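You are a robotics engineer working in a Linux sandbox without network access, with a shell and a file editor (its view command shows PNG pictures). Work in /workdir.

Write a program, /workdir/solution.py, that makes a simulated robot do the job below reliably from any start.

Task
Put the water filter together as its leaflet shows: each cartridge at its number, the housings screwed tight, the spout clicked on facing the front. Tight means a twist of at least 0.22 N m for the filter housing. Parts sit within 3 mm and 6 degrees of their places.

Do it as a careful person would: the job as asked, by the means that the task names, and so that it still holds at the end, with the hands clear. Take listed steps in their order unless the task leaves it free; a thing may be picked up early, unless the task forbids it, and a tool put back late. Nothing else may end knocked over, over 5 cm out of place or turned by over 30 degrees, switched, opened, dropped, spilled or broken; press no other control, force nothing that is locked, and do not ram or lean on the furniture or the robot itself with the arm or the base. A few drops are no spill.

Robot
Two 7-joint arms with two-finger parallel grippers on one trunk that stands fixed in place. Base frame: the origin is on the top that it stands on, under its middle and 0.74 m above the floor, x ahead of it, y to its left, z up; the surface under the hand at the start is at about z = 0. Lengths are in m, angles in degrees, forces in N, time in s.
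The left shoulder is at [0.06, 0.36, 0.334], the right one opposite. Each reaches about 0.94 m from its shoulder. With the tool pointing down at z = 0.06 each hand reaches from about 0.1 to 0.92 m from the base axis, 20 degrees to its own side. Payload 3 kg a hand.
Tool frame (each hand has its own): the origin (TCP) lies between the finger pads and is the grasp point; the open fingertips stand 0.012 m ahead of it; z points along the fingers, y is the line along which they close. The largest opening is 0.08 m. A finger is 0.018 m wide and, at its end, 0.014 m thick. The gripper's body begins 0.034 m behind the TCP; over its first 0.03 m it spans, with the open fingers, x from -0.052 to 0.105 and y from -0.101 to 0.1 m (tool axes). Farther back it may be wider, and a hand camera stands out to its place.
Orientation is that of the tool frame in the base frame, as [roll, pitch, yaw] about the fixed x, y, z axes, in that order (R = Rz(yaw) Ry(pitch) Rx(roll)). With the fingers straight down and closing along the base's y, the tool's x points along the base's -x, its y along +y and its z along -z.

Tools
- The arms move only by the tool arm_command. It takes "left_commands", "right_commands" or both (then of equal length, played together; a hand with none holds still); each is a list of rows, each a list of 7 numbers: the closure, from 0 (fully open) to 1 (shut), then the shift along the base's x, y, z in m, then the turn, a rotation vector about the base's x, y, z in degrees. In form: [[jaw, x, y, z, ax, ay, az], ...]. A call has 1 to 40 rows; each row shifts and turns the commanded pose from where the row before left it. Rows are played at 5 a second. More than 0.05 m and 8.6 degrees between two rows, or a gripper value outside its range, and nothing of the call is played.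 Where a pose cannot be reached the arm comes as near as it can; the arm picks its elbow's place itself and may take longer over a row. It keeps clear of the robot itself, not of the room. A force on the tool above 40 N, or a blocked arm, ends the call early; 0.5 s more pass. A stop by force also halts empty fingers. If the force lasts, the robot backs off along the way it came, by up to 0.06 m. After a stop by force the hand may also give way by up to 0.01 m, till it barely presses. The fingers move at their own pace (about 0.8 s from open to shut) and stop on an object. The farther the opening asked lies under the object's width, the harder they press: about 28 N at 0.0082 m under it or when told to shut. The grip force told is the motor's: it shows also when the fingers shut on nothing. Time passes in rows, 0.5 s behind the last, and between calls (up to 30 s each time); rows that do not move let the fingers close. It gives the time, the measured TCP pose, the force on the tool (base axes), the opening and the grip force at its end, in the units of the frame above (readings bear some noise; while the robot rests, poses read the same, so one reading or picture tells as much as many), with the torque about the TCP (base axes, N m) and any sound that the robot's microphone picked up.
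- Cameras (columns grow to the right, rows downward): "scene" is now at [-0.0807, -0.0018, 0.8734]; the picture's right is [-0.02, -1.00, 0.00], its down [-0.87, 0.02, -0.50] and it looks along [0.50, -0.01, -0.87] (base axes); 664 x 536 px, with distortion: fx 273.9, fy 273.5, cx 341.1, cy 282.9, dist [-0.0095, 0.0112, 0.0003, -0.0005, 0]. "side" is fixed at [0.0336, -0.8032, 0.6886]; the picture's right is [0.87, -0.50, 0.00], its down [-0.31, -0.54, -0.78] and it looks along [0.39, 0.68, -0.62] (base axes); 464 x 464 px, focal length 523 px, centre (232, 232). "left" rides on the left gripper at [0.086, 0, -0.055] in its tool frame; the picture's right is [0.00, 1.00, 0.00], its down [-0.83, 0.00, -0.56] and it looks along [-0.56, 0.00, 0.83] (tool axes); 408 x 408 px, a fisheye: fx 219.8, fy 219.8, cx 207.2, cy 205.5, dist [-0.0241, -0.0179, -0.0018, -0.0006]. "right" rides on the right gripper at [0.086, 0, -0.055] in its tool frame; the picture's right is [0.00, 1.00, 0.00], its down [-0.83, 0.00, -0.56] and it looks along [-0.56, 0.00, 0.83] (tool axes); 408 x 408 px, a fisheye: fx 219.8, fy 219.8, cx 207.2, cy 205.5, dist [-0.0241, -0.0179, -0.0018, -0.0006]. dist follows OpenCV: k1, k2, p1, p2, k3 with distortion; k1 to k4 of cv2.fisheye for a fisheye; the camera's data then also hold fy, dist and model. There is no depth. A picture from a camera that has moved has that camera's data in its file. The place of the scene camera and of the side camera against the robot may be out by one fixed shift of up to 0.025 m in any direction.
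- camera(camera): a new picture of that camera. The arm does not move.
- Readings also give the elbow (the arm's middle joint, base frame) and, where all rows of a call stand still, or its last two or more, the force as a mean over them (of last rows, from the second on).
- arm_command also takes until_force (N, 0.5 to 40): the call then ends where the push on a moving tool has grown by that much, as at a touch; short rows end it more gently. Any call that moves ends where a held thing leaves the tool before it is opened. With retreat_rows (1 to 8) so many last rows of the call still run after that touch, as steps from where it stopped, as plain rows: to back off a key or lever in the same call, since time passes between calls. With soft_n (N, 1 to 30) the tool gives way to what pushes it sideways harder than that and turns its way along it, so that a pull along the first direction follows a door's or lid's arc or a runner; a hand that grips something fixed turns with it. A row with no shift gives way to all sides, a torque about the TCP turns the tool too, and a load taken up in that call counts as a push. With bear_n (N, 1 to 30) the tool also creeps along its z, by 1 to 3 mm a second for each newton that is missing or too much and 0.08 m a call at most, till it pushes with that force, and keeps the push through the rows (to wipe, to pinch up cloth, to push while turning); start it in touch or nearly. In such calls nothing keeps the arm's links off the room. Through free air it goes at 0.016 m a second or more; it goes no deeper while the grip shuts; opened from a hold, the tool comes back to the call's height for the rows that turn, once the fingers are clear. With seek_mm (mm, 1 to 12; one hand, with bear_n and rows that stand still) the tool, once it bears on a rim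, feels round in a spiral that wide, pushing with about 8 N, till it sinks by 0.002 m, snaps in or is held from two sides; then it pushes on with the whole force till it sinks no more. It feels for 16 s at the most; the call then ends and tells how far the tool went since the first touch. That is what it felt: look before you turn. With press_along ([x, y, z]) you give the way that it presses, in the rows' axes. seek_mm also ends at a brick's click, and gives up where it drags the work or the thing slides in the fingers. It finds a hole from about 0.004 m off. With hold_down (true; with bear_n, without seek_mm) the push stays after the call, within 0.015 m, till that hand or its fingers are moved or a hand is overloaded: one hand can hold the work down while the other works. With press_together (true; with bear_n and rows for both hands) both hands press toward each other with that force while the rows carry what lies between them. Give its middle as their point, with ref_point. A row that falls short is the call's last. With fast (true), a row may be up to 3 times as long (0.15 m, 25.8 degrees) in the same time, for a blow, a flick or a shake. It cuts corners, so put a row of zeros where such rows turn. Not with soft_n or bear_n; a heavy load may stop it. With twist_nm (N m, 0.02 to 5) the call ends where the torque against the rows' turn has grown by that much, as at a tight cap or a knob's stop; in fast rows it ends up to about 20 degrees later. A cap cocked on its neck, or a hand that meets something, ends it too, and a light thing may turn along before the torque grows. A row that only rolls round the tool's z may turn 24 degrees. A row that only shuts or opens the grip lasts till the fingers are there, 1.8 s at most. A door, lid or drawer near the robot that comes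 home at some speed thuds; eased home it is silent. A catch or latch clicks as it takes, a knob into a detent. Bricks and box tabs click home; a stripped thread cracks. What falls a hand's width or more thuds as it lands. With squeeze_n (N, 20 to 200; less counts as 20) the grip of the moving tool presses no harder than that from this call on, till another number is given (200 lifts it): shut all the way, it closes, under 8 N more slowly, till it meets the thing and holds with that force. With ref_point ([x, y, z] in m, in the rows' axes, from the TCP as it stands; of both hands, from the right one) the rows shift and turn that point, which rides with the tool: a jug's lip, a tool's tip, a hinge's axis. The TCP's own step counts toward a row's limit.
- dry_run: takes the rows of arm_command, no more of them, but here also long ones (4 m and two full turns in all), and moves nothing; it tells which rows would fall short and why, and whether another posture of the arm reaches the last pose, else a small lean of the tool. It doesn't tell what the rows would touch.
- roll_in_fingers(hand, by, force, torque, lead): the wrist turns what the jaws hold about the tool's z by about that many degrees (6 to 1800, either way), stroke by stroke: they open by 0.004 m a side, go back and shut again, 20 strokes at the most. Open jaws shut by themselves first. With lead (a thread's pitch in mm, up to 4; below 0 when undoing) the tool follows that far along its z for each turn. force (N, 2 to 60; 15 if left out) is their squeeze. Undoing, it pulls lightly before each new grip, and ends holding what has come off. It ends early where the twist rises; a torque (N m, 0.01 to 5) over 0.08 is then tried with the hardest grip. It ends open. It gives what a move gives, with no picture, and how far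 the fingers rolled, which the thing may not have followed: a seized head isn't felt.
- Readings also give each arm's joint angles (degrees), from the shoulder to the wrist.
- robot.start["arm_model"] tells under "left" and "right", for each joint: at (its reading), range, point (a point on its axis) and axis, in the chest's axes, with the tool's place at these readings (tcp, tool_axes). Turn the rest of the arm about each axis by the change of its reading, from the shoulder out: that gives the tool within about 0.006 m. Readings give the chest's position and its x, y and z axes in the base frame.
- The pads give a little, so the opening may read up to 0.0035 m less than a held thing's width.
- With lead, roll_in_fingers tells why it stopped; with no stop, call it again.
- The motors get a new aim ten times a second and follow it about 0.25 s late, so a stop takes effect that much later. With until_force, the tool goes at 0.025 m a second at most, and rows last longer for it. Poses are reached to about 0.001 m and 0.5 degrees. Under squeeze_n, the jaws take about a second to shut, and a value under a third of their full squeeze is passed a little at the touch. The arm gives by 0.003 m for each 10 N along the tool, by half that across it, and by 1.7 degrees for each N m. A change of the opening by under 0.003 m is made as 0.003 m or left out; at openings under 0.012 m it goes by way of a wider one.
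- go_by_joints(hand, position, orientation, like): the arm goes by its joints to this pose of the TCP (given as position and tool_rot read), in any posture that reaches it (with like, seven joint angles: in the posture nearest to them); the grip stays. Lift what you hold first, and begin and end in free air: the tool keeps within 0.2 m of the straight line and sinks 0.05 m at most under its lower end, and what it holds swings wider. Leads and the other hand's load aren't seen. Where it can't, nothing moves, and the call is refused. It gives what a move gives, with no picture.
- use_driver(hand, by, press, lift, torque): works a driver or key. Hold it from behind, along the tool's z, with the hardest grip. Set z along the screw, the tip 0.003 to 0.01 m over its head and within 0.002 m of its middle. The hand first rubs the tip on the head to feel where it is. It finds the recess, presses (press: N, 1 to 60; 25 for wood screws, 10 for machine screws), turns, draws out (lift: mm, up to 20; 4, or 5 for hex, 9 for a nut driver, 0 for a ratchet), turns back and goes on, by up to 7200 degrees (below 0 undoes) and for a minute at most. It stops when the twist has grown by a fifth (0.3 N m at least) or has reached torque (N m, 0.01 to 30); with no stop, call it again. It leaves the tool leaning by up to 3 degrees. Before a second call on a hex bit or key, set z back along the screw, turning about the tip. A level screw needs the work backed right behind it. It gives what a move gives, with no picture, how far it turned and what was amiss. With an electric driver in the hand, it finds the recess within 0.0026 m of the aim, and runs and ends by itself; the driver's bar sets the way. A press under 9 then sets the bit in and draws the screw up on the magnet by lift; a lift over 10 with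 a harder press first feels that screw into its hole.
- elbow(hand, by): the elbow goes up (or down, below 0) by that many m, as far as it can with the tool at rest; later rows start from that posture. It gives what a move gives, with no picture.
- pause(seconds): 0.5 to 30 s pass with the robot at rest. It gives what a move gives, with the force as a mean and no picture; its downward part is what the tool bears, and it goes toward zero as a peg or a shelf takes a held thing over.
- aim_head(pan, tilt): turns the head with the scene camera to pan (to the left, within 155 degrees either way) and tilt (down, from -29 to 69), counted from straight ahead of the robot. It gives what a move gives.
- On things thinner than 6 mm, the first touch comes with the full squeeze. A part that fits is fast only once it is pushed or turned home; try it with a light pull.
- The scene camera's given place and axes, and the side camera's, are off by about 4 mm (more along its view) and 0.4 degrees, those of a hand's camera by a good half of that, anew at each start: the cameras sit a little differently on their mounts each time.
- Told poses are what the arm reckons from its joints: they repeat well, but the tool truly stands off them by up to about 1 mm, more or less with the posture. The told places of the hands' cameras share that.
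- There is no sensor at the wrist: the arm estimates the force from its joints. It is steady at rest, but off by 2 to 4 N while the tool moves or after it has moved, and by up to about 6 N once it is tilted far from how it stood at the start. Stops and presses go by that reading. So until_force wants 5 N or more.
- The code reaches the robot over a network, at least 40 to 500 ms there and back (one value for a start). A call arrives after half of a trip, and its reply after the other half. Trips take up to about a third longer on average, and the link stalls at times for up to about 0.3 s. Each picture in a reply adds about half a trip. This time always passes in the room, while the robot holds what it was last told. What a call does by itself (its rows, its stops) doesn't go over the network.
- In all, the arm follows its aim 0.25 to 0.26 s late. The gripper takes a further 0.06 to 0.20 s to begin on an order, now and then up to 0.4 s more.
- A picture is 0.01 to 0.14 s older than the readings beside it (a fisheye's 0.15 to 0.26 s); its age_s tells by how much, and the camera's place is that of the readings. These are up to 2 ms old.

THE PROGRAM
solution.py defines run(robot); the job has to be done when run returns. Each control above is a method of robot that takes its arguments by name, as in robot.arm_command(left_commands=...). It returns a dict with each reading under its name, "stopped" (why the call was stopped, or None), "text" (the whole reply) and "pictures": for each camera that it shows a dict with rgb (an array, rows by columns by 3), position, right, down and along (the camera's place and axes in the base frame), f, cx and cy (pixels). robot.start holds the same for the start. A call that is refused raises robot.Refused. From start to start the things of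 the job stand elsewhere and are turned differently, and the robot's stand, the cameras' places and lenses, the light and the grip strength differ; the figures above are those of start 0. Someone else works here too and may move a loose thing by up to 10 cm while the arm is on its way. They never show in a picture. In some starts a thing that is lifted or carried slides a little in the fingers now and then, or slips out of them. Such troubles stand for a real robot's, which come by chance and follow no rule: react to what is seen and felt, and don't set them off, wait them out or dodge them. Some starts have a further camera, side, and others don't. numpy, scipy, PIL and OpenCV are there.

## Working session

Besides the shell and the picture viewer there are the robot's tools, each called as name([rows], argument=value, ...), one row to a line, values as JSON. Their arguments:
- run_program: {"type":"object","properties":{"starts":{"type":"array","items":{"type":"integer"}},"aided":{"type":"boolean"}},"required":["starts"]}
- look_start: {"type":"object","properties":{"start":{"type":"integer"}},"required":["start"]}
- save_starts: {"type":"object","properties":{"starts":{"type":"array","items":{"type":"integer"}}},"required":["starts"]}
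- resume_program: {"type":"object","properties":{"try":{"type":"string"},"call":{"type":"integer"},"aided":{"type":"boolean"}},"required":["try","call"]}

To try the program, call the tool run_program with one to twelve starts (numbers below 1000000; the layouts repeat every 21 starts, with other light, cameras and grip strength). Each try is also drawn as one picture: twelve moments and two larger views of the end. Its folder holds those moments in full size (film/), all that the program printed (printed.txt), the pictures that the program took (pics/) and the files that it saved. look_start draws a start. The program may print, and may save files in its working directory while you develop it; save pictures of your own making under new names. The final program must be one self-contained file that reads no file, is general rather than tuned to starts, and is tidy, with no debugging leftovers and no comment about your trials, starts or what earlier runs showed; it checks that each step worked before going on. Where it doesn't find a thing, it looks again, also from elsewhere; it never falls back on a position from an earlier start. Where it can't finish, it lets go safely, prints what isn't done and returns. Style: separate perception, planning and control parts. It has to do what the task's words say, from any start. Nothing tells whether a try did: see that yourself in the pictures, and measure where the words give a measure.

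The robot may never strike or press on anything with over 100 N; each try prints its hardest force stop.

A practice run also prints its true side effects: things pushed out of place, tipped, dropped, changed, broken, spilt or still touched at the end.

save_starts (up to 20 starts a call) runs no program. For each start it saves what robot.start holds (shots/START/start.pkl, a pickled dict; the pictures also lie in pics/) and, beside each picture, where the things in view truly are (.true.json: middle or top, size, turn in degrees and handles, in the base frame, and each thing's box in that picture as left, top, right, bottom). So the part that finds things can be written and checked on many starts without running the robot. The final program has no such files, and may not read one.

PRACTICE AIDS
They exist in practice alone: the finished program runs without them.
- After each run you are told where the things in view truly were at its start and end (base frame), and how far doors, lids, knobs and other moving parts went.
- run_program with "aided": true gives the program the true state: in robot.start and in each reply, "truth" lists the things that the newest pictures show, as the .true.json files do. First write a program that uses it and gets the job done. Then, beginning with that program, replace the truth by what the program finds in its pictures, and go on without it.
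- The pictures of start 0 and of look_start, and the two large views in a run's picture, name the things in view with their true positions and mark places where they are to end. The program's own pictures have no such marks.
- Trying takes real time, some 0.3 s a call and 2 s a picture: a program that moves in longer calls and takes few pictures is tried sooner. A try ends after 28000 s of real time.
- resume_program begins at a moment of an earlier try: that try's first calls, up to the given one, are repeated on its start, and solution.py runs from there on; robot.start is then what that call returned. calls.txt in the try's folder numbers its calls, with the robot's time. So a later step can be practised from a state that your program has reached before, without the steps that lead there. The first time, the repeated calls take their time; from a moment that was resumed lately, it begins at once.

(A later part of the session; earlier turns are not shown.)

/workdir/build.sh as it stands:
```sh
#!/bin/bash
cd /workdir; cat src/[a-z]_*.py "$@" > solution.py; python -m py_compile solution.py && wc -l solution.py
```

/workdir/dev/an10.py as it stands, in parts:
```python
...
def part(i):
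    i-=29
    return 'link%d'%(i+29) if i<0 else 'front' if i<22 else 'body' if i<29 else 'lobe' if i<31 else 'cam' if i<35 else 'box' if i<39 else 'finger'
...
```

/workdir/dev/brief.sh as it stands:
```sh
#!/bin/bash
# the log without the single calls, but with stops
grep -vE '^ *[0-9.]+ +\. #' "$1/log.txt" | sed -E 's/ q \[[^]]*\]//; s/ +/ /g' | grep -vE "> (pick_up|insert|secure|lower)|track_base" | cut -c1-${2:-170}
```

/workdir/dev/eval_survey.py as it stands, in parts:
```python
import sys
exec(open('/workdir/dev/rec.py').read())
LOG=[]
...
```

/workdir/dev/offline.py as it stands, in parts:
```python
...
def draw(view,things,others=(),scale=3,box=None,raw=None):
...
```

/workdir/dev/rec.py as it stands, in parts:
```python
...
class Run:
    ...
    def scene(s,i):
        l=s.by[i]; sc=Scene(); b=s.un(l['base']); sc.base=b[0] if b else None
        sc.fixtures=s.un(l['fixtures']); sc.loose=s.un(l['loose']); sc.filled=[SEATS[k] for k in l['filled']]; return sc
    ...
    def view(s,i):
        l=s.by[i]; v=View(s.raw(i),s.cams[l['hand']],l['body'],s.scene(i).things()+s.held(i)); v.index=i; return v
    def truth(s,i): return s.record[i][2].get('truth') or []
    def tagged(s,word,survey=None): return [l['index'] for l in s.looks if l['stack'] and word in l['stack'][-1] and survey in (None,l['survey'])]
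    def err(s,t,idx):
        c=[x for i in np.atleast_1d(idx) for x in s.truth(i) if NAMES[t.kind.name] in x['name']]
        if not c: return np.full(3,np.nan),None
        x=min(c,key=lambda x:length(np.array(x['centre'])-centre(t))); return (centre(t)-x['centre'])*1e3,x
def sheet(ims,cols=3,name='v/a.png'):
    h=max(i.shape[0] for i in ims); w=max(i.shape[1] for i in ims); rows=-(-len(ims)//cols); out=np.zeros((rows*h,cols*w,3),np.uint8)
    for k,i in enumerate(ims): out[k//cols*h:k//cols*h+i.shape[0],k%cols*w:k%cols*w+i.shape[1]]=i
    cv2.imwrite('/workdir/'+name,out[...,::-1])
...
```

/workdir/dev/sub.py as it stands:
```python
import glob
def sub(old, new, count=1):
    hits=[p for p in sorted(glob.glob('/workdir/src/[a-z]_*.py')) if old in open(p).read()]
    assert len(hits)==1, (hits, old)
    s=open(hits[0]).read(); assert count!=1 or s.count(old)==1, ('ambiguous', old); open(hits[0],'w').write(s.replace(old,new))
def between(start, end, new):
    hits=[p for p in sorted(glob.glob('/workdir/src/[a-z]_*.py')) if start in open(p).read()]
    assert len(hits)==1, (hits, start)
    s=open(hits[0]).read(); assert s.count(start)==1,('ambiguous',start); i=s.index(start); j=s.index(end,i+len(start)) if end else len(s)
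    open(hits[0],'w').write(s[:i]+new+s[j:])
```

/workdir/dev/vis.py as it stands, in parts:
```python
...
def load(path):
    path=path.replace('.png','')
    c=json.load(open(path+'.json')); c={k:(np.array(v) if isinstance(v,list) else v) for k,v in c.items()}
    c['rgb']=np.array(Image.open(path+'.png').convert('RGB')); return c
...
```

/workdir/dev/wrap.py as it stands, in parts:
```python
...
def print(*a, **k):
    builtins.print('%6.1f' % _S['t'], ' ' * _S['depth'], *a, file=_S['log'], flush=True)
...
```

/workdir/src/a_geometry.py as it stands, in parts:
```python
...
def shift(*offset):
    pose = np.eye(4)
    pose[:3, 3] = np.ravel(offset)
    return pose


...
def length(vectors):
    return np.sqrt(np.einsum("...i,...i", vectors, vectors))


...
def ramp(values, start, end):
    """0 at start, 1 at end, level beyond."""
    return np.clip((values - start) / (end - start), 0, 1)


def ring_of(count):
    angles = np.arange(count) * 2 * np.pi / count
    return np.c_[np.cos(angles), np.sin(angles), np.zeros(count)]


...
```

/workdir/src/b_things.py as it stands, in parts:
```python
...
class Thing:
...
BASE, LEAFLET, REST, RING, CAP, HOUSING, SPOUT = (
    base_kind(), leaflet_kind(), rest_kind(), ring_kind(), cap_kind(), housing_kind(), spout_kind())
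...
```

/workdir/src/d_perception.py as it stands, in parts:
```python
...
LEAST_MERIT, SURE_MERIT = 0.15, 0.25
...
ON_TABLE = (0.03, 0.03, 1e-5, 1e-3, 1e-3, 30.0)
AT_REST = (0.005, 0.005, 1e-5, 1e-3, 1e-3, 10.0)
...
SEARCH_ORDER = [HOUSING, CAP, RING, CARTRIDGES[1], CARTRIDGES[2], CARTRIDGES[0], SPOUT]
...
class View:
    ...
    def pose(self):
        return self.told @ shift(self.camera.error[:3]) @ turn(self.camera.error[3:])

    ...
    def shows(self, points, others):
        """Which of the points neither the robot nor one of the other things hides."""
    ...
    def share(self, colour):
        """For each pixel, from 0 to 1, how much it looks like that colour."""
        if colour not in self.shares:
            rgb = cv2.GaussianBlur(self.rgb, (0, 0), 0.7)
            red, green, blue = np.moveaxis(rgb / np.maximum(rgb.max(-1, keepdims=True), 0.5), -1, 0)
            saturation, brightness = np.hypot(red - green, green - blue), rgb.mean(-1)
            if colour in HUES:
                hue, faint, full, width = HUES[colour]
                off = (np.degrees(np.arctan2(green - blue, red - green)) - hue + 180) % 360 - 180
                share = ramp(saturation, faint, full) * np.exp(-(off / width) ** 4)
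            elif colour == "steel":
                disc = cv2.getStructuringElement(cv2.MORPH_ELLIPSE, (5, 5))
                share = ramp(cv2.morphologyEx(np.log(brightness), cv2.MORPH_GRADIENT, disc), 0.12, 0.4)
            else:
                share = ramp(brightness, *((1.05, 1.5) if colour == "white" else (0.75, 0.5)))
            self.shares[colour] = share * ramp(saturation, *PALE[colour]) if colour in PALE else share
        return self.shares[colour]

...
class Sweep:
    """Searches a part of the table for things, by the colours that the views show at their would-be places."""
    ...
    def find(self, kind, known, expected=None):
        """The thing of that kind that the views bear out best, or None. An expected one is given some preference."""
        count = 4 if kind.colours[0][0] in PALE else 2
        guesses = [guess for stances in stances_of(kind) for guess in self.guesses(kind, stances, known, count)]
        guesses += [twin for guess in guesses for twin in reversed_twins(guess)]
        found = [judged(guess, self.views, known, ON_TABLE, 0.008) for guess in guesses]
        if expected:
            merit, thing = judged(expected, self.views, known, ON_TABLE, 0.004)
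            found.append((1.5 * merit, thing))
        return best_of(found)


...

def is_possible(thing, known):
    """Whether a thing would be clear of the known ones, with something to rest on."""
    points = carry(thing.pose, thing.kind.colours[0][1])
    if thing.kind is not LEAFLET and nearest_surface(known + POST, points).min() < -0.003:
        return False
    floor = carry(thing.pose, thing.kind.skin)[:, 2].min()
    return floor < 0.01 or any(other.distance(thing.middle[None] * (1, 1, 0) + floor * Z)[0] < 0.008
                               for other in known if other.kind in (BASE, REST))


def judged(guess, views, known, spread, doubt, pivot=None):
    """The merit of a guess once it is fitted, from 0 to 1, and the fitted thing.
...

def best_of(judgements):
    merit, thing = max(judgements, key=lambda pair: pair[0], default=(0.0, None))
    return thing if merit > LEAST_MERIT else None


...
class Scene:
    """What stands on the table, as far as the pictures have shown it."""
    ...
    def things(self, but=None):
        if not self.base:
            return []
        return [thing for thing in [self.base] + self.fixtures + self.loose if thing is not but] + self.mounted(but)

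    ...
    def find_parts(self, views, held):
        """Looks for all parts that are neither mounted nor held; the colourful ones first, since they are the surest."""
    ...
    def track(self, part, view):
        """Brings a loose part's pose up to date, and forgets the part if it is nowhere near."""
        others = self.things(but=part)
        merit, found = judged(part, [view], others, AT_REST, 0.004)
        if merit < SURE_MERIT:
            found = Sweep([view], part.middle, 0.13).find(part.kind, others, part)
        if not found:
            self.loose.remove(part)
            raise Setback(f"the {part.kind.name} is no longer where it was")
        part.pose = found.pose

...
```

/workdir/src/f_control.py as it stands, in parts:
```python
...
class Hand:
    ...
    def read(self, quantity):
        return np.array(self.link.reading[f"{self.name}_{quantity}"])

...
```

View /workdir/v/a.png

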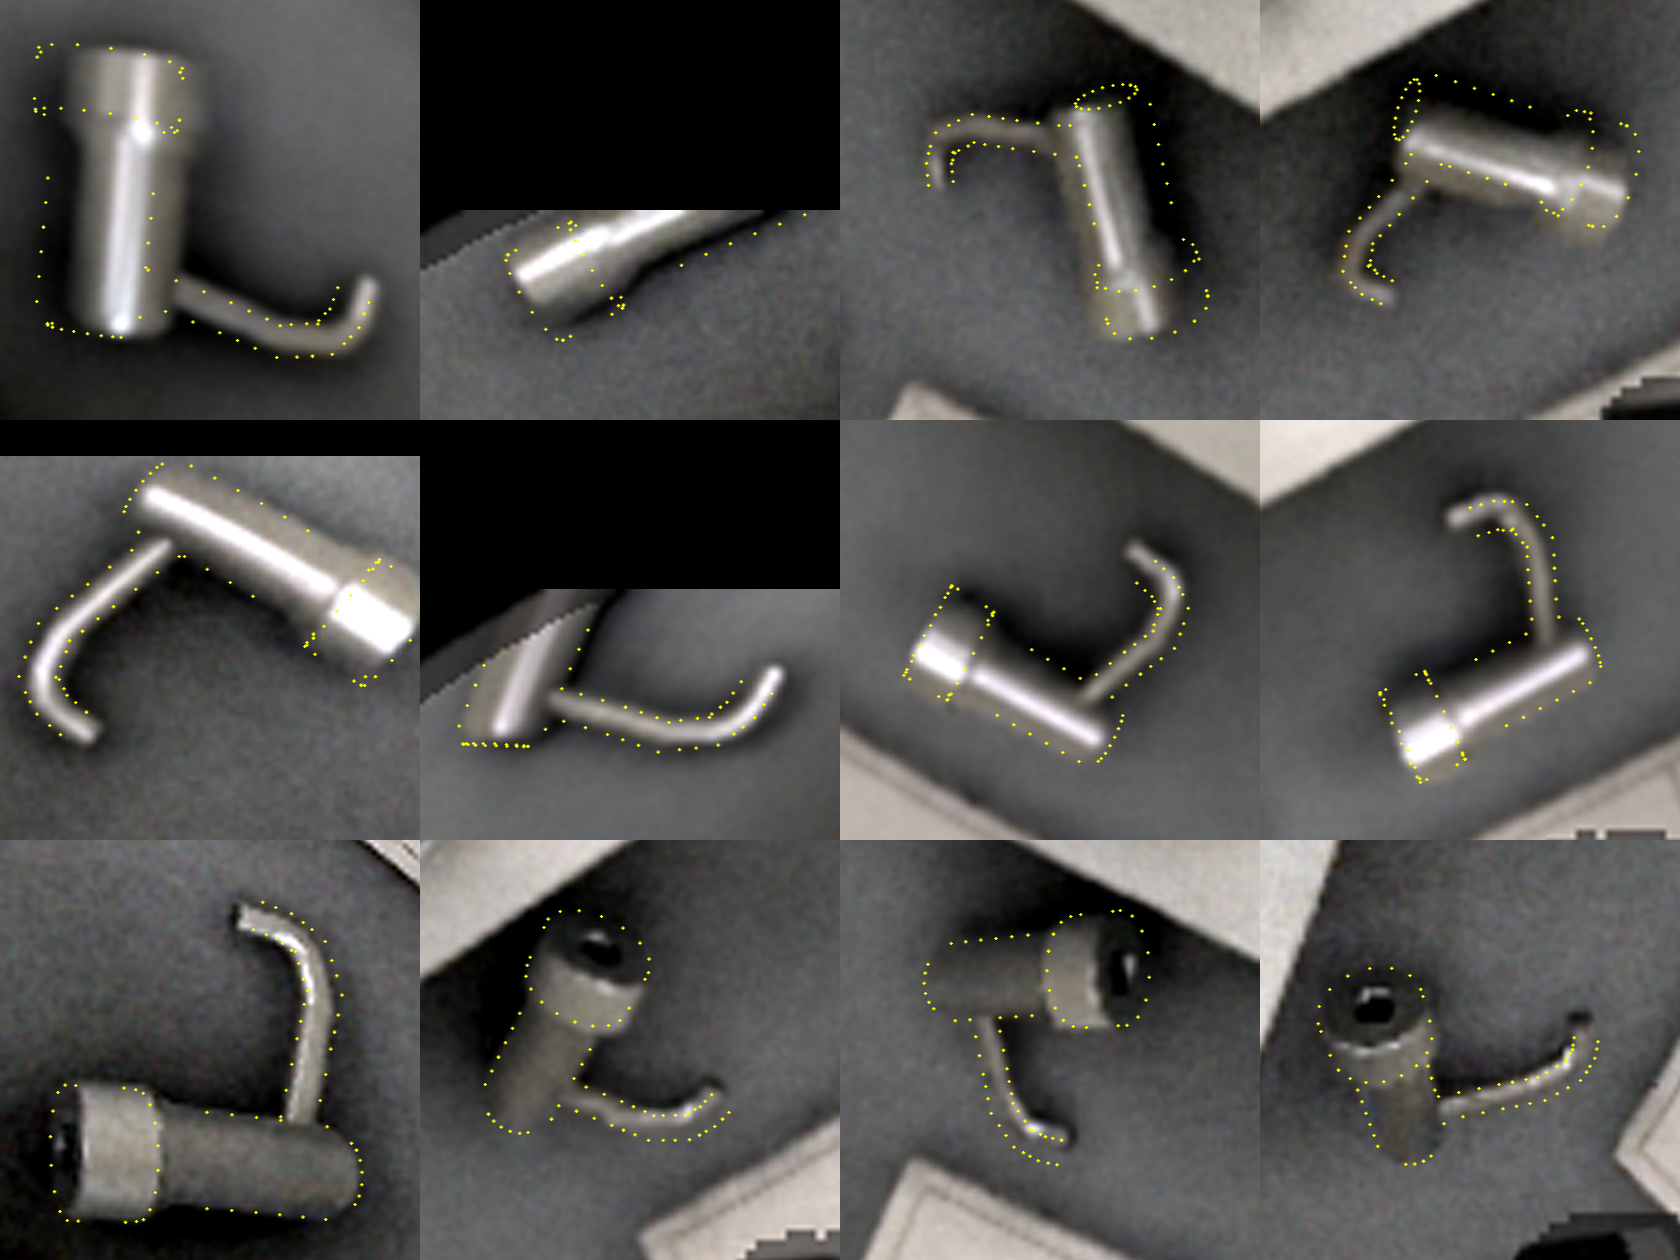

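```bash
cd /workdir && cat > /tmp/t.py <<'EOF'
exec(open('/workdir/dev/rec.py').read())
ims=[]
for n in (1,2,3,4,5,7,9,11,12,13):
    R=Run('runs/022_start%d'%n); idx=R.tagged('survey',1); x=[x for i in idx for x in R.truth(i) if 'spout' in x['name']][0]; c=np.array(x['centre'])
    V=[R.view(i) for i in idx]; V=[v for v in V if v.shows(c+ring_of(4)*0.04,[]).all()]; V.sort(key=lambda v:length(v.pose[:3,3]-c))
    for v in (V[0],V[-2]):
        rgb=cv2.GaussianBlur(v.rgb,(0,0),0.8); w=(rgb[...,0]-rgb[...,2])/(0.4+0.6*rgb.mean(-1))
        a=np.clip((v.rgb-0.4)*150,0,255).astype(np.uint8); b=np.repeat(np.clip(60+w*1000,0,255).astype(np.uint8)[...,None],3,2)
        ims.append(np.hstack([draw(v,[],[],2,(c,42),a),draw(v,[],[],2,(c,42),b)]))
sheet(ims,4)
EOF
OPENBLAS_NUM_THREADS=1 timeout 300 python /tmp/t.py
```

```text
(no output)
```

View /workdir/v/a.png

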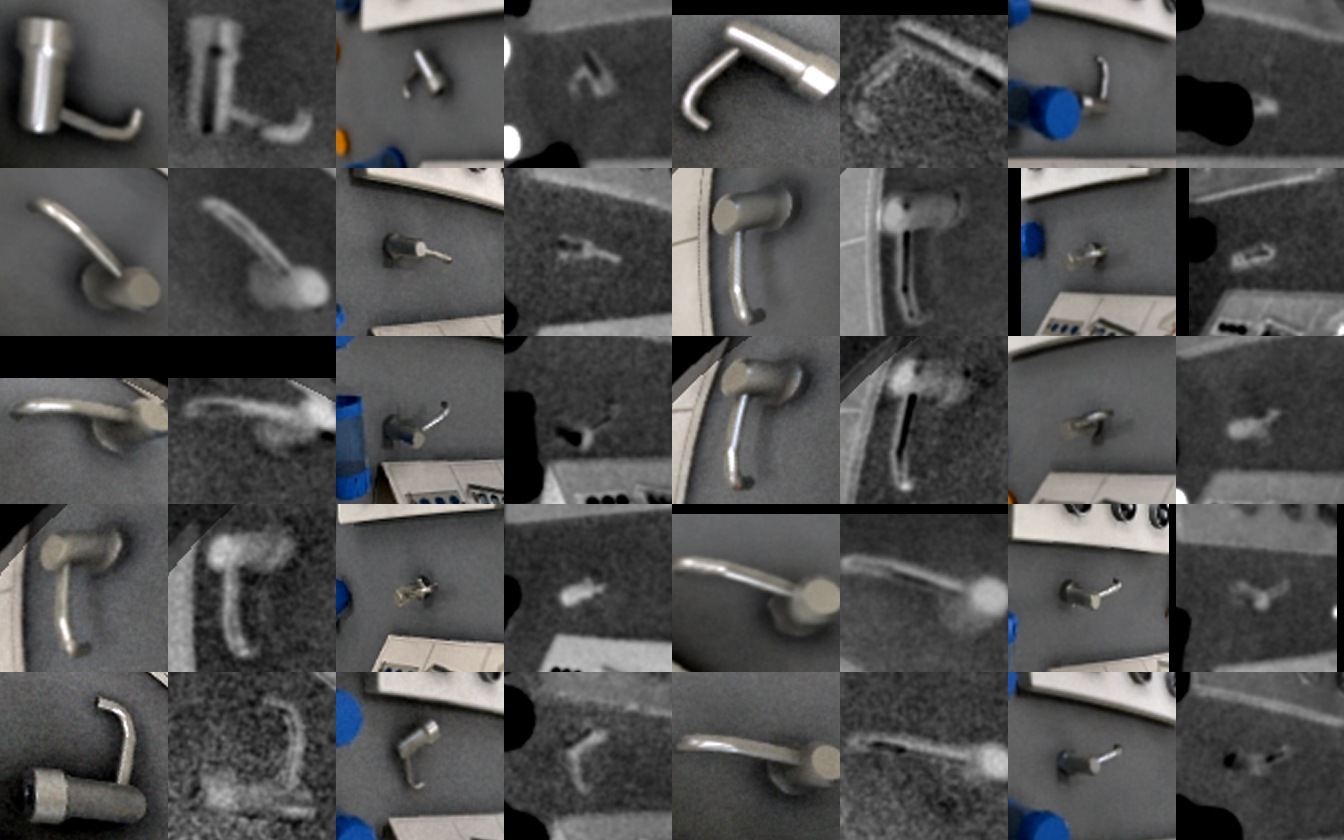

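```bash
cd /workdir && cat > /tmp/t.py <<'EOF'
import sys
exec(open('/workdir/dev/rec.py').read())
LOG=[]; _best=best_of
def best_of(j):
    LOG.append(sorted([(m,t) for m,t in j],key=lambda p:-p[0])); return _best(j)
def shares(v):
    rgb=cv2.GaussianBlur(v.rgb,(0,0),1.0); b=rgb.mean(-1); w=(rgb[...,0]-rgb[...,2])/(0.4+0.6*b)
    g=v.share('steel'); red,green,blue=np.moveaxis(rgb/np.maximum(rgb.max(-1,keepdims=True),0.5),-1,0); pale=ramp(np.hypot(red-green,green-blue),0.25,0.15)
    r=np.maximum(ramp(w,0.02,0.06),ramp(b,1.15,1.4))*pale
    return [g,r,np.maximum(r,0.5*g),(r+g)/2]
for path in sys.argv[1:]:
    R=Run(path)
    for sv in (1,2):
        idx=[l['index'] for l in R.looks if l['survey']==sv]; V=[R.view(i) for i in idx]; sc=Scene(); sc.base=R.scene(R.looks[-1]['index']).base
        so=SEARCH_ORDER; 
        sc.find_parts(V,[SPOUT]); known=sc.things(); S=[shares(v) for v in V]; out=[]
        for k in range(4):
            for v,s in zip(V,S): v.shares['steel']=s[k]
            t=Sweep(V).find(SPOUT,known); L=LOG[-1]
            if not t: out.append('none %.2f'%(L[0][0] if L else 0)); continue
            e,x=R.err(t,[l['index'] for l in R.looks]); rival=max([m for m,u in L if length(u.middle-t.middle)>0.03 or abs(u.lean-t.lean)>30],default=0)
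            out.append('%.2f/%.2f e%4.1f'%(L[0][0],rival,length(e[:2])))
        print(path[9:],sv,' | '.join(out),flush=True)
EOF
export OPENBLAS_NUM_THREADS=1; (timeout 570 python /tmp/t.py runs/022_start{1,2,3,4,5,7} > /tmp/a.txt 2>&1 &  timeout 570 python /tmp/t.py runs/022_start{9,11,12,13,15} > /tmp/b.txt 2>&1; wait); cat /tmp/a.txt /tmp/b.txt
```

```text
start1 1 0.33/0.26 e 6.5 | 0.31/0.19 e 0.2 | 0.33/0.21 e 0.2 | 0.31/0.20 e 3.1
start1 2 0.34/0.22 e 9.2 | 0.29/0.21 e 4.0 | 0.33/0.24 e 4.2 | 0.32/0.24 e 4.2
start2 1 0.41/0.24 e 1.5 | 0.20/0.19 e56.8 | 0.35/0.20 e 1.4 | 0.36/0.18 e 1.4
start2 2 0.41/0.31 e 2.7 | 0.20/0.16 e55.5 | 0.32/0.22 e 4.0 | 0.33/0.22 e 4.0
start3 1 0.39/0.09 e 0.7 | 0.46/0.13 e 0.7 | 0.48/0.13 e 0.7 | 0.43/0.12 e 0.7
start3 2 0.44/0.14 e 0.9 | 0.44/0.13 e 0.9 | 0.47/0.14 e 0.9 | 0.44/0.15 e 0.9
start4 1 0.34/0.11 e 1.0 | 0.25/0.12 e 1.0 | 0.30/0.12 e 1.0 | 0.29/0.11 e 1.0
start4 2 0.46/0.14 e 1.6 | 0.22/0.14 e29.1 | 0.27/0.14 e29.1 | 0.40/0.15 e 1.6
start5 1 0.42/0.18 e 1.0 | 0.25/0.15 e42.6 | 0.29/0.17 e35.8 | 0.37/0.14 e 1.0
start5 2 0.44/0.26 e 0.8 | 0.37/0.23 e 0.8 | 0.42/0.24 e 0.8 | 0.40/0.21 e 0.8
start7 1 0.35/0.12 e 1.0 | 0.21/0.10 e34.8 | 0.35/0.12 e 1.0 | 0.33/0.10 e 1.0
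start7 2 0.40/0.15 e 1.5 | 0.31/0.14 e 1.5 | 0.36/0.15 e 1.5 | 0.35/0.15 e 1.5
start9 1 0.32/0.12 e 0.5 | 0.29/0.16 e34.9 | 0.44/0.17 e 0.2 | 0.37/0.13 e 0.2
start9 2 0.48/0.16 e 0.2 | 0.55/0.20 e 0.2 | 0.57/0.21 e 0.2 | 0.52/0.18 e 0.2
start11 1 0.37/0.07 e 0.6 | 0.47/0.12 e 0.6 | 0.49/0.13 e 0.6 | 0.42/0.11 e 0.6
start11 2 0.44/0.12 e 0.9 | 0.46/0.15 e 0.9 | 0.49/0.15 e 0.9 | 0.45/0.10 e 0.9
start12 1 0.35/0.24 e 0.3 | 0.23/0.21 e53.0 | 0.38/0.18 e 0.4 | 0.34/0.16 e 0.4
start12 2 0.43/0.26 e 0.2 | 0.24/0.19 e44.4 | 0.37/0.22 e 0.1 | 0.36/0.22 e 0.1
start13 1 0.35/0.11 e 0.4 | 0.37/0.10 e 0.4 | 0.41/0.12 e 0.4 | 0.36/0.10 e 0.4
start13 2 0.41/0.15 e 1.5 | 0.32/0.12 e 1.4 | 0.38/0.16 e 1.5 | 0.37/0.14 e 1.5
start15 1 0.41/0.19 e 1.5 | 0.40/0.13 e 1.3 | 0.43/0.13 e 1.3 | 0.40/0.12 e 1.3
start15 2 0.43/0.17 e 1.7 | 0.34/0.14 e 1.7 | 0.38/0.15 e 1.7 | 0.38/0.14 e 1.7
```

```bash
cd /workdir && cat > /tmp/p.py <<'EOF'
exec(open('/workdir/dev/sub.py').read())
sub('''                share = ramp(cv2.morphologyEx(np.log(brightness), cv2.MORPH_GRADIENT, disc), 0.12, 0.4)
''','''                contrast = ramp(cv2.morphologyEx(np.log(brightness), cv2.MORPH_GRADIENT, disc), 0.12, 0.4)
                sheen = np.maximum(ramp(cv2.blur(red - blue, (3, 3)), 0.02, 0.06), ramp(brightness, 1.15, 1.4))
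                share = (contrast + sheen) / 2
''')
sub('''        if expected:
            merit, thing = judged(expected''','''        if best_of(found):
            found += [judged(guess, self.views, known, ON_TABLE, 0.004) for guess in nudged(best_of(found))]
        if expected:
            merit, thing = judged(expected''')
sub('''def is_possible(thing, known):''','''def nudged(thing):
    """Other starts for a fit, which may otherwise hang on a highlight or a shadow."""
    return [Thing(thing.kind, shift(0.005 * spoke) @ thing.pose) for spoke in ring_of(4)]


def is_possible(thing, known):''')
sub('''        merit, found = judged(part, [view], others, AT_REST, 0.004)
        if merit < SURE_MERIT:
            found = Sweep([view], part.middle, 0.13).find(part.kind, others, part)
''','''        found = (best_of([judged(guess, [view], others, AT_REST, 0.004) for guess in [part] + nudged(part)], SURE_MERIT)
                 or Sweep([view], part.middle, 0.13).find(part.kind, others, part))
''')
sub("def best_of(judgements):","def best_of(judgements, least=LEAST_MERIT):")
sub("return thing if merit > LEAST_MERIT else None","return thing if merit > least else None")
EOF
python /tmp/p.py; ./build.sh dev/wrap.py
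```

```text
2023 solution.py
```

run_program(starts=[0,1,5], aided=true)

```text
start 0: the program ran to its end; ended at 1110 s after 683 calls; force stops 1, the hardest at 44 N; side effects: none; picture: runs/024_start0/film.png
truly, at the start (base frame, m): sealing ring middle [0.368, 0.168, 0.021], turned -93.0 degrees; sediment cartridge middle [0.362, 0.303, 0.048], turned -61.0 degrees; end cap middle [0.375, -0.506, 0.007], turned 13.0 degrees; sealing ring middle [0.44, 0.164, 0.021], turned -93.0 degrees; carbon cartridge middle [0.291, 0.143, 0.048], turned -48.0 degrees; end cap middle [0.478, -0.432, 0.007], turned 24.0 degrees; sealing ring middle [0.512, 0.159, 0.021], turned -93.0 degrees; block cartridge middle [0.492, 0.348, 0.048], turned 77.0 degrees; end cap middle [0.236, -0.396, 0.007], turned -145.0 degrees; filter housing middle [0.242, -0.228, 0.052], turned -92.0 degrees; filter housing middle [0.409, -0.342, 0.026], turned -133.0 degrees; filter housing middle [0.53, -0.291, 0.052], turned -93.0 degrees; filter spout middle [0.506, -0.053, 0.031], turned -126.0 degrees; filter leaflet middle [0.695, -0.046, 0.133], turned -92.0 degrees; seal rest middle [0.44, 0.164, 0.009], turned -93.0 degrees; water filter base middle [0.37, -0.093, 0.03], turned -90.0 degrees
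truly, at the end (base frame, m): sealing ring middle [0.384, -0.212, 0.041], turned -60.0 degrees; sediment cartridge middle [0.377, -0.033, 0.086], turned -102.0 degrees; end cap middle [0.381, -0.123, 0.132], turned 88.0 degrees; sealing ring middle [0.381, -0.122, 0.04], turned -170.0 degrees; carbon cartridge middle [0.381, -0.123, 0.086], turned -77.0 degrees; end cap middle [0.377, -0.034, 0.132], turned 118.0 degrees; sealing ring middle [0.378, -0.033, 0.041], turned -123.0 degrees; block cartridge middle [0.384, -0.213, 0.086], turned 1.0 degrees; end cap middle [0.384, -0.213, 0.132], turned -129.0 degrees; filter housing middle [0.384, -0.213, 0.095], turned -97.0 degrees; filter housing middle [0.38, -0.123, 0.095], turned 15.0 degrees; filter housing middle [0.377, -0.033, 0.095], turned -52.0 degrees; filter spout middle [0.361, -0.275, 0.069], turned -92.0 degrees; seal rest middle [0.44, 0.163, 0.009], turned -93.0 degrees; water filter base middle [0.381, -0.138, 0.03], turned -88.0 degrees

start 1: the program ran to its end; ended at 1294 s after 703 calls; force stops 3, the hardest at 43 N; side effects: none; picture: runs/024_start1/film.png
truly, at the start (base frame, m): sealing ring middle [0.305, 0.334, 0.021], turned -90.0 degrees; sediment cartridge middle [0.482, 0.476, 0.048], turned 4.0 degrees; end cap middle [0.392, -0.191, 0.007], turned -169.0 degrees; sealing ring middle [0.377, 0.334, 0.021], turned -90.0 degrees; carbon cartridge middle [0.221, 0.409, 0.048], turned -56.0 degrees; end cap middle [0.205, -0.322, 0.007], turned -39.0 degrees; sealing ring middle [0.449, 0.333, 0.021], turned -90.0 degrees; block cartridge middle [0.328, 0.419, 0.048], turned -41.0 degrees; end cap middle [0.532, -0.186, 0.007], turned 53.0 degrees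; filter housing middle [0.191, -0.11, 0.026], turned -18.0 degrees; filter housing middle [0.315, -0.122, 0.052], turned -59.0 degrees; filter housing middle [0.562, -0.051, 0.052], turned -45.0 degrees; filter spout middle [0.452, 0.036, 0.01], turned -83.0 degrees; filter leaflet middle [0.638, 0.23, 0.133], turned -87.0 degrees; water filter base middle [0.32, 0.107, 0.03], turned -90.0 degrees; seal rest middle [0.377, 0.334, 0.009], turned -90.0 degrees
truly, at the end (base frame, m): sealing ring middle [0.32, 0.122, 0.041], turned -90.0 degrees; sediment cartridge middle [0.318, 0.211, 0.086], turned -27.0 degrees; end cap middle [0.32, 0.121, 0.132], turned -122.0 degrees; sealing ring middle [0.32, 0.031, 0.041], turned -101.0 degrees; carbon cartridge middle [0.319, 0.121, 0.086], turned -100.0 degrees; end cap middle [0.32, 0.031, 0.132], turned -68.0 degrees; sealing ring middle [0.317, 0.211, 0.041], turned -17.0 degrees; block cartridge middle [0.319, 0.031, 0.086], turned -1.0 degrees; end cap middle [0.319, 0.211, 0.132], turned 110.0 degrees; filter housing middle [0.191, -0.11, 0.026], turned -18.0 degrees; filter housing middle [0.318, 0.211, 0.097], turned -159.0 degrees; filter housing middle [0.162, 0.074, 0.052], turned -11.0 degrees; filter spout middle [0.452, 0.036, 0.01], turned -83.0 degrees; seal rest middle [0.378, 0.333, 0.009], turned -90.0 degrees; filter leaflet middle [0.638, 0.23, 0.133], turned -87.0 degrees

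start 5: the program ran to its end; ended at 1205 s after 584 calls; force stops 1, the hardest at 40 N; side effects: none; picture: runs/024_start5/film.png
truly, at the start (base frame, m): sealing ring middle [0.327, 0.199, 0.021], turned -91.0 degrees; sediment cartridge middle [0.413, 0.285, 0.048], turned -106.0 degrees; end cap middle [0.241, -0.348, 0.007], turned 11.0 degrees; sealing ring middle [0.399, 0.198, 0.021], turned -91.0 degrees; carbon cartridge middle [0.236, 0.307, 0.048], turned 165.0 degrees; end cap middle [0.187, -0.227, 0.007], turned 93.0 degrees; sealing ring middle [0.471, 0.197, 0.021], turned -91.0 degrees; block cartridge middle [0.332, 0.479, 0.048], turned 36.0 degrees; end cap middle [0.218, -0.506, 0.007], turned 27.0 degrees; filter housing middle [0.299, -0.277, 0.052], turned -105.0 degrees; filter housing middle [0.387, -0.263, 0.052], turned -87.0 degrees; filter housing middle [0.518, -0.205, 0.026], turned 15.0 degrees; filter spout middle [0.485, -0.11, 0.031], turned -143.0 degrees; filter leaflet middle [0.641, 0.067, 0.133], turned -91.0 degrees; seal rest middle [0.399, 0.198, 0.009], turned -91.0 degrees
truly, at the end (base frame, m): sealing ring middle [0.318, -0.117, 0.041], turned -70.0 degrees; sediment cartridge middle [0.318, 0.064, 0.086], turned -134.0 degrees; end cap middle [0.319, -0.026, 0.132], turned 10.0 degrees; sealing ring middle [0.318, -0.027, 0.041], turned -58.0 degrees; carbon cartridge middle [0.319, -0.026, 0.086], turned 119.0 degrees; end cap middle [0.32, -0.116, 0.132], turned 108.0 degrees; sealing ring middle [0.318, 0.064, 0.04], turned -123.0 degrees; block cartridge middle [0.319, -0.117, 0.086], turned -100.0 degrees; end cap middle [0.318, 0.064, 0.132], turned 89.0 degrees;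 filter housing middle [0.131, -0.11, 0.026], turned -45.0 degrees; filter housing middle [0.319, 0.064, 0.095], turned -46.0 degrees; filter housing middle [0.518, -0.205, 0.026], turned 15.0 degrees; filter spout middle [0.485, -0.11, 0.031], turned -143.0 degrees; seal rest middle [0.398, 0.197, 0.009], turned -91.0 degrees
```

View /workdir/runs/024_start0/film.png

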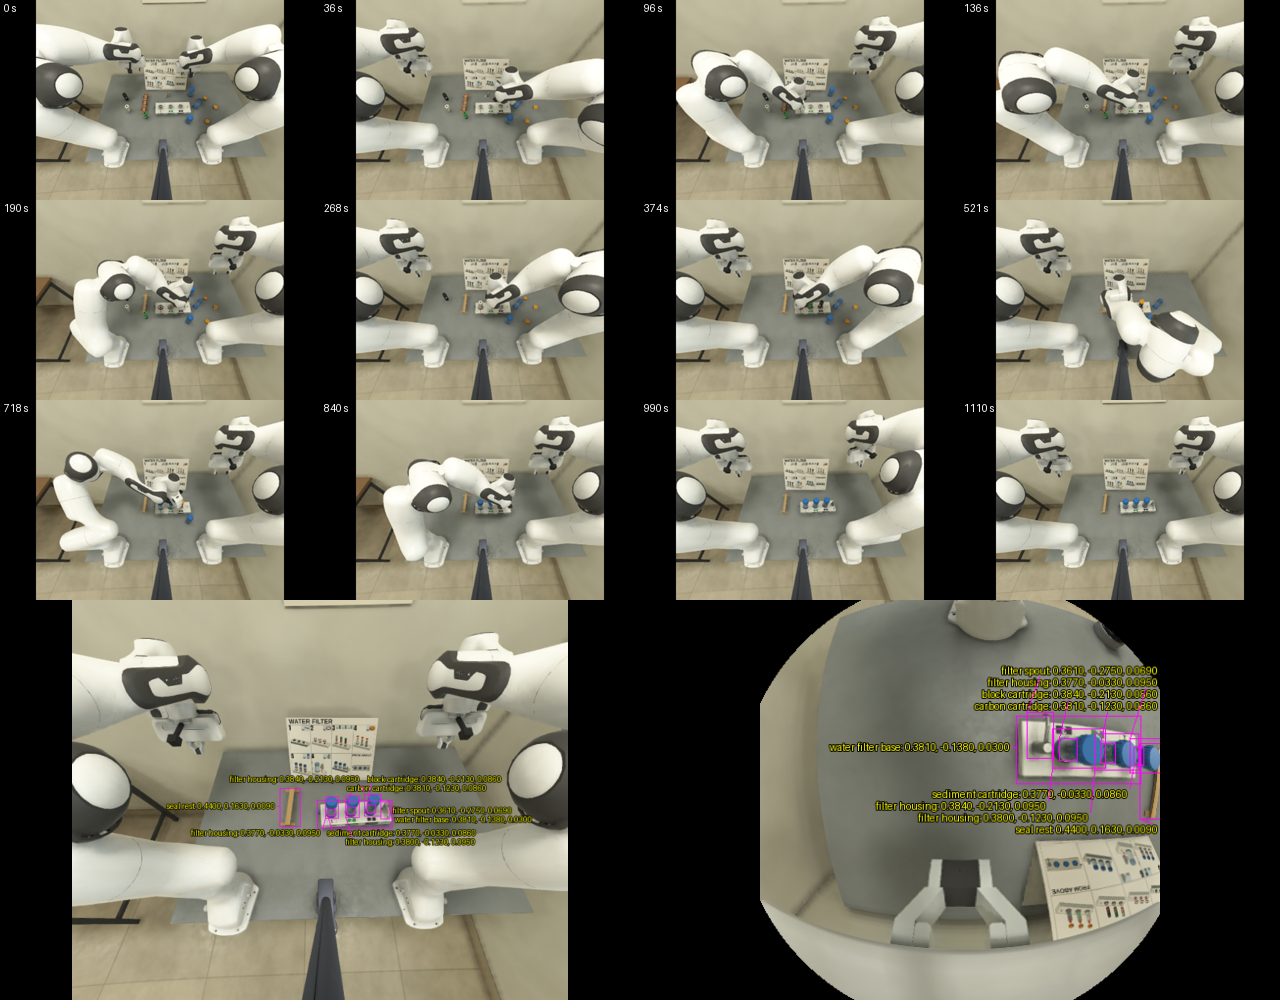

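```bash
cd /workdir && cat > dev/moves.py <<'EOF'
"""lists when things truly moved while not being the held/worked part"""
import pickle,sys,numpy as np
rec,looks=pickle.load(open(sys.argv[1]+'/record.pkl','rb')); names=sys.argv[2:] or ['base','rest','leaflet']
last={}
for i,(n,k,r) in enumerate(rec):
    if not isinstance(r,dict): continue
    for x in r.get('truth') or []:
        if any(w in x['name'] for w in names):
            p=np.r_[np.array(x['centre'])*1e3,x['yaw']]; q=last.get(x['name'])
            if q is not None and np.abs(p-q[0]).max()>2.5: print('#%d-%d t=%.0f'%(q[1],i,r['time_s']),x['name'],q[0],'->',p); last[x['name']]=(p,i)
            elif q is None: last[x['name']]=(p,i)
            else: last[x['name']]=(q[0],i)
EOF
for n in 0 1 5; do echo == $n; python dev/moves.py runs/024_start$n; done; dev/brief.sh runs/024_start0 140 | grep -vE "check_load|= track |^ [a-z]+ .*at \[|next_p" | tail -42
```

```text
== 0
#605-606 t=971 water filter base [370. -93.  30. -90.] -> [ 381. -138.   30.  -88.]
== 1
== 5
 904.1 > complete spout
 955.8 = gauge -0.2 (0.2s)
 955.8 = inspect off [-0.4 0.2 1. ] spout at [ 342.1 -230.3 70.4] lean 1.0 yaw -5.6 | err [-0.9 -0.3 1.4] true tilt 0 yaw -5.0 (0.3s)
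 955.8 spout: the part does not go home
 955.8 > recover 
 971.0 spout: the right hand was stopped: stopped in row 8 (right hand): the held thing left the tool; the commanded pose is now the measure
 971.0 > recover 
 971.0 > survey 
 983.2 = find_parts 
 983.2 spout: no spout is within reach
 983.2 > recover 
 983.2 > survey 
 999.6 = find_parts 
 999.6 spout: no spout is within reach
 999.6 > recover 
 999.6 > survey 
1018.3 = find_parts 
1018.3 spout: no spout is within reach
1018.3 > recover 
1018.3 > survey 
1033.1 = find_parts 
1033.1 spout: no spout is within reach
1033.1 > recover 
1033.1 > survey 
1052.5 = find_parts 
1052.5 spout: no spout is within reach
1052.5 > recover 
1052.5 > survey 
1070.5 = find_parts 
1070.5 spout: no spout is within reach
1070.5 > recover 
1070.5 > survey 
1088.3 = find_parts 
1088.3 spout: no spout is within reach
1088.3 > recover 
1088.3 > survey 
1103.2 = find_parts 
1103.2 spout: no spout is within reach
1103.2 > recover 
1103.2 Stopped: spout could not be fitted
1103.2 > finish 
1110.0 Not done: spout
```

```bash
cd /workdir && f() { sed -E 's/ +/ /g; s/STOP stopped in row/STOP/; s/\(right hand\): |\(left hand\): //; s/ q \[[^]]*\]//' | cut -c1-${1:-215}; }; awk '$1>=904 && $1<=972' runs/024_start0/log.txt | grep -vE "cam |go_|track_base" | f | head -48; python - <<'EOF'
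import pickle
rec,_=pickle.load(open('/workdir/runs/024_start0/record.pkl','rb'))
import re,collections
C=collections.Counter()
for i,(n,k,r) in enumerate(rec):
    if isinstance(r,dict) and 'text' in r:
        for m in re.findall(r'[^\n]*(?:sound|click|thud|heard)[^\n]*',r['text']): print(i,r['time_s'],m[:150])
        C.update(r.keys())
print([k for k in C if not k.startswith(('left','right'))])
EOF
```

```text
 904.1 . #565 arm l 3 x [ 0. -0.2 70. 0. 0. 0. ] -> [ 368.3 -167.7 229.4] [180. -0.1 135.3] F [ 0.8 -0.4 1. ] Mz -0.05 gap 0.0 22.1 
 904.1 = gauge 0.3 (0.1s)
 904.1 > complete spout
 904.1 = next_pick <right [525.2 -70. 50.8] tilt 40 yaw -81 cost 519> (1.1s)
 904.1 > pick_up <right [525.2 -70. 50.8] tilt 40 yaw -81 cost 519>
 906.6 . #566 arm r 1 x [0. 0. 0. 0. 0. 0.] -> [ 459.8 -419.9 360.2] [-179.9 -22. 179.9] F [-2. 0.3 -0.9] Mz 0.08 gap 38.1 0.1 
 911.9 = track spout at [506.8 -52.4 31.5] lean 0.0 yaw -39.8 | err [0.8 0.6 0.5] true tilt 0 yaw -36.0 (0.1s)
 915.6 . #572 arm r 12 x [ -16.8 89. -109.6 0.1 0. -4.2] -> [ 528.9 -105.1 91.8] [-179.8 -40. 95.4] F [-2.3 -1.2 -0.4] Mz -0.08 gap 38.1 0.0 
 915.6 = track spout at [505.4 -52.4 31.5] lean 0.0 yaw -35.6 | err [-0.6 0.6 0.5] true tilt 0 yaw -36.0 (0.1s)
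 918.9 . #574 arm r 11 x [ -3. 35.3 -41. 0. -0.2 3.9] {'until_force': 9} -> [526.4 -69.8 51.1] [-179.9 -40. 99.2] F [-2.1 -1.2 -0.3] Mz -0.05 gap 38.1 0.0 
 920.1 . #575 arm r 1 x [0. 0. 0. 0. 0. 0.] {'squeeze_n': 40} -> [526.3 -70. 51. ] [-179.9 -40. 99.2] F [-2.2 -1.5 -0.3] Mz -0.05 gap 21.1 28.2 
 923.4 . #576 arm r 13 x [ 20.7 -124.1 150. 0. 0. 0. ] -> [ 546.9 -194. 200.4] [-179.9 -40. 99.1] F [-1.8 0.1 -2.5] Mz -0.14 gap 21.1 27.8 
 923.4 = check_load in tool [-9. 0.2 19.4] [37.2 -0.5] spout at [ 526.1 -174.4 179.5] lean 0.6 yaw -35.0 | err [-1.9 -1.4 -0.5] true tilt 1 yaw -42.0 (0.1s)
 923.4 = next_place <right [ 371.9 -236.6 90.1] tilt 40 yaw -46 cost 64> True (0.0s)
 923.4 > insert spout <right [ 371.9 -236.6 90.1] tilt 40 yaw -46 cost 64>
 925.3 = check_load in tool [-9.2 0. 19.8] [37.2 -0.3] spout at [ 343.2 -232.5 201.6] lean 0.3 yaw -0.4 | err [-0.8 -2.5 -1.4] true tilt 1 yaw -7.0 (0.1s)
 928.4 . #581 arm r 9 x [ -1. -0.5 -98.1 0.2 -0.2 0. ] -> [ 371.2 -237.2 124.5] [-179.3 -40.4 133.6] F [-2.9 -1.4 0.4] Mz -0.09 gap 21.1 28.4 
 928.4 = check_load in tool [-9.3 -0.3 19.7] [37.2 -0.1] spout at [ 342.5 -233.2 103.6] lean 0.4 yaw -0.6 | err [-0.5 -2.2 -0.4] true tilt 1 yaw -7.0 (0.1s)
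 930.4 . #583 arm r 4 x [ -0.4 0. -16. 0.3 -0.2 0.2] -> [ 370.9 -237.3 108.4] [179.8 -40.4 134.2] F [-1.7 -0.4 0.1] Mz 0.11 gap 21.1 28.1 
 930.4 > lower spout
 932.1 . #584 arm r 8 x [ 0. 0. -15.9 0. 0. 0. ] {'until_force': 9} -> [ 371.2 -237.6 102.8] [179.8 -40.4 134.2] F [-2. 0. 0.6] Mz 0.1 gap 21.1 27.9 STOP 5 the force on the tool changed by as much as was asked; the 
 937.5 . #585 arm r 5 x [0. 0. 0. 0. 0. 0.] {'bear_n': 12, 'seek_mm': 4, 'press_along': [0, 0, -1]} -> [ 370.8 -235.3 88.3] [-179.9 -40.9 134.4] F [-2.6 0.1 0.9] Mz 0.16 gap 21.1 27.8 STOP 5 it sank and bears again,
 938.3 . #586 arm r 1 x [ 0. 0. -0.8 0. 0. 0. ] {'until_force': 9} -> [ 370.8 -235.3 88.3] [-179.9 -40.9 134.3] F [-3.3 0.3 4.4] Mz 0.15 gap 21.1 28.1 
 940.0 . #587 arm r 5 x [ 0. 0. -9.8 0. 0. 0. ] {'until_force': 23} -> [ 371.3 -235.8 84.5] [-179.9 -41.3 134.2] F [-9.7 0.1 25. ] Mz -0.06 gap 21.1 27.6 
 941.9 . #588 arm r 1 x [0. 0. 0. 0. 0. 0.] -> [ 371.3 -235.8 84.4] [-179.9 -41.2 134.2] F [-2.3 -0.1 0.7] Mz 0.05 gap 37.9 0.2 
 943.6 . #589 arm r 5 x [ 47.5 -48.6 77.6 0. 0. 0. ] -> [ 418.4 -284.5 154.8] [-179.9 -41.2 134.2] F [-2.8 -0.1 0.1] Mz -0.04 gap 37.9 0.1 
 943.6 > secure spout
 947.2 . #592 arm r 1 x [0. 0. 0. 0. 0. 0.] -> [ 366.5 -232.8 161.3] [-179.8 0.1 -134.8] F [-0.9 -1.1 -0.1] Mz 0.04 gap 0.0 21.7 
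 949.3 . #593 arm r 7 x [ 0.1 -0.5 -30.3 0.1 0.2 -0.2] {'until_force': 9} -> [ 366.6 -233.8 130.7] [-179.9 -0.1 -135.4] F [-1. 0.3 0.1] Mz 0.17 gap 0.0 22.0 
 952.3 . #594 arm r 12 x [ 0. 0. -23. 0. 0. 0.] {'until_force': 7} -> [ 366.7 -233.7 112.6] [-179.9 0. -135.3] F [-1.1 -0.1 1.4] Mz -0.01 gap 0.0 22.1 STOP 12 the force on the tool changed by as much as was asked; t
 954.5 . #595 arm r 16 x [ 0. 0. -30. 0. 0. 0.] {'until_force': 38} -> [ 366.4 -233.8 112.8] [ 180. -0.2 -135.3] F [-1.9 1.1 -0.1] Mz -0.01 gap 0.7 0.0 STOP 8 the force on the tool passed its limit at 44 N (the read
 955.8 . #596 arm r 3 x [ 0.2 0.2 70. 0. 0. 0. ] -> [ 366.3 -233.5 182.6] [-179.9 -0.1 -135.3] F [-1.8 0.6 -1.4] Mz 0.01 gap 0.0 0.1 
 955.8 = gauge -0.2 (0.2s)
 955.8 = inspect off [-0.4 0.2 1. ] spout at [ 342.1 -230.3 70.4] lean 1.0 yaw -5.6 | err [-0.9 -0.3 1.4] true tilt 0 yaw -5.0 (0.3s)
 955.8 spout: the part does not go home
 955.8 > recover 
 955.8 = next_pick <right [ 368.2 -234.6 89.3] tilt 25 yaw -51 cost 497> (1.3s)
 955.8 > pick_up <right [ 368.2 -234.6 89.3] tilt 25 yaw -51 cost 497>
 959.0 . #598 arm r 1 x [0. 0. 0. 0. 0. 0.] -> [ 366.3 -233.5 182.1] [-179.9 -0.1 -135.3] F [-1.9 0.2 -1.6] Mz 0.0 gap 38.1 0.0 
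 961.4 = track spout at [ 343. -230.2 69.3] lean 0.0 yaw -4.1 | err [-0. -0.2 0.3] true tilt 0 yaw -5.0 (0.2s)
 964.9 . #602 arm r 11 x [ -31.1 40.8 -110.5 0.1 -0. 1.7] -> [ 381.5 -247.7 129.4] [-179.9 -25.1 131. ] F [-1.9 -0.1 0.5] Mz -0.02 gap 38.1 0.0 
 964.9 = track spout at [ 342.1 -229.8 69.3] lean 0.0 yaw -4.7 | err [-0.9 0.2 0.3] true tilt 0 yaw -5.0 (0.1s)
 967.8 . #604 arm r 9 x [-13.6 14.3 -40.1 -0. -0.1 -0.7] {'until_force': 9} -> [ 368.5 -233.5 89.3] [-179.9 -25.1 130.5] F [-1.5 -0.5 1.2] Mz 0.04 gap 38.1 0.1 
 969.0 . #605 arm r 1 x [0. 0. 0. 0. 0. 0.] {'squeeze_n': 40} -> [ 368.5 -233.7 88.9] [-180. -24.9 131.3] F [-2.2 -0.4 0.4] Mz 0.49 gap 21.9 27.9 
 971.0 . #606 arm r 11 x [ 44.4 -54.1 150. 0. 0. 0. ] -> [ 397.2 -269.2 187.7] [180. -24.9 130.3] F [-2.3 0. -1. ] Mz -0.11 gap 0.0 21.5 STOP 8 the held thing left the tool; the commanded pose is now the measured on
 971.0 spout: the right hand was stopped: stopped in row 8 the held thing left the tool; the commanded pose is now the measured one
 971.0 > recover 
 971.0 > survey 
585 937.5 heard: snap
['stopped', 'text', 'time_s', 'chest position', 'chest axes', 'head pan, tilt', 'truth', 'pictures', 'arm_model', 'taken', 'every row is in reach', 'stopped in row 11 (left hand)', 'stopped in row 7 (left hand)', 'stopped in row 12 (left hand)', 'stopped in row 6 (left hand)', 'stopped in row 13 (left hand)', 'stopped in row 3 (right hand)', 'stopped in row 11 (right hand)', 'stopped in row 13 (right hand)', 'stopped in row 8 (right hand)', 'stopped in row 6 (right hand)', 'stopped in row 9 (right hand)', 'stopped in row 4 (left hand)', 'stopped in row 3 (left hand)', 'stopped in row 2 (left hand)', 'stopped in row 17 (left hand)', 'stopped in row 5 (right hand)', 'the right tool went since the first touch', 'heard',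 'stopped in row 12 (right hand)', 'stops so far']
```

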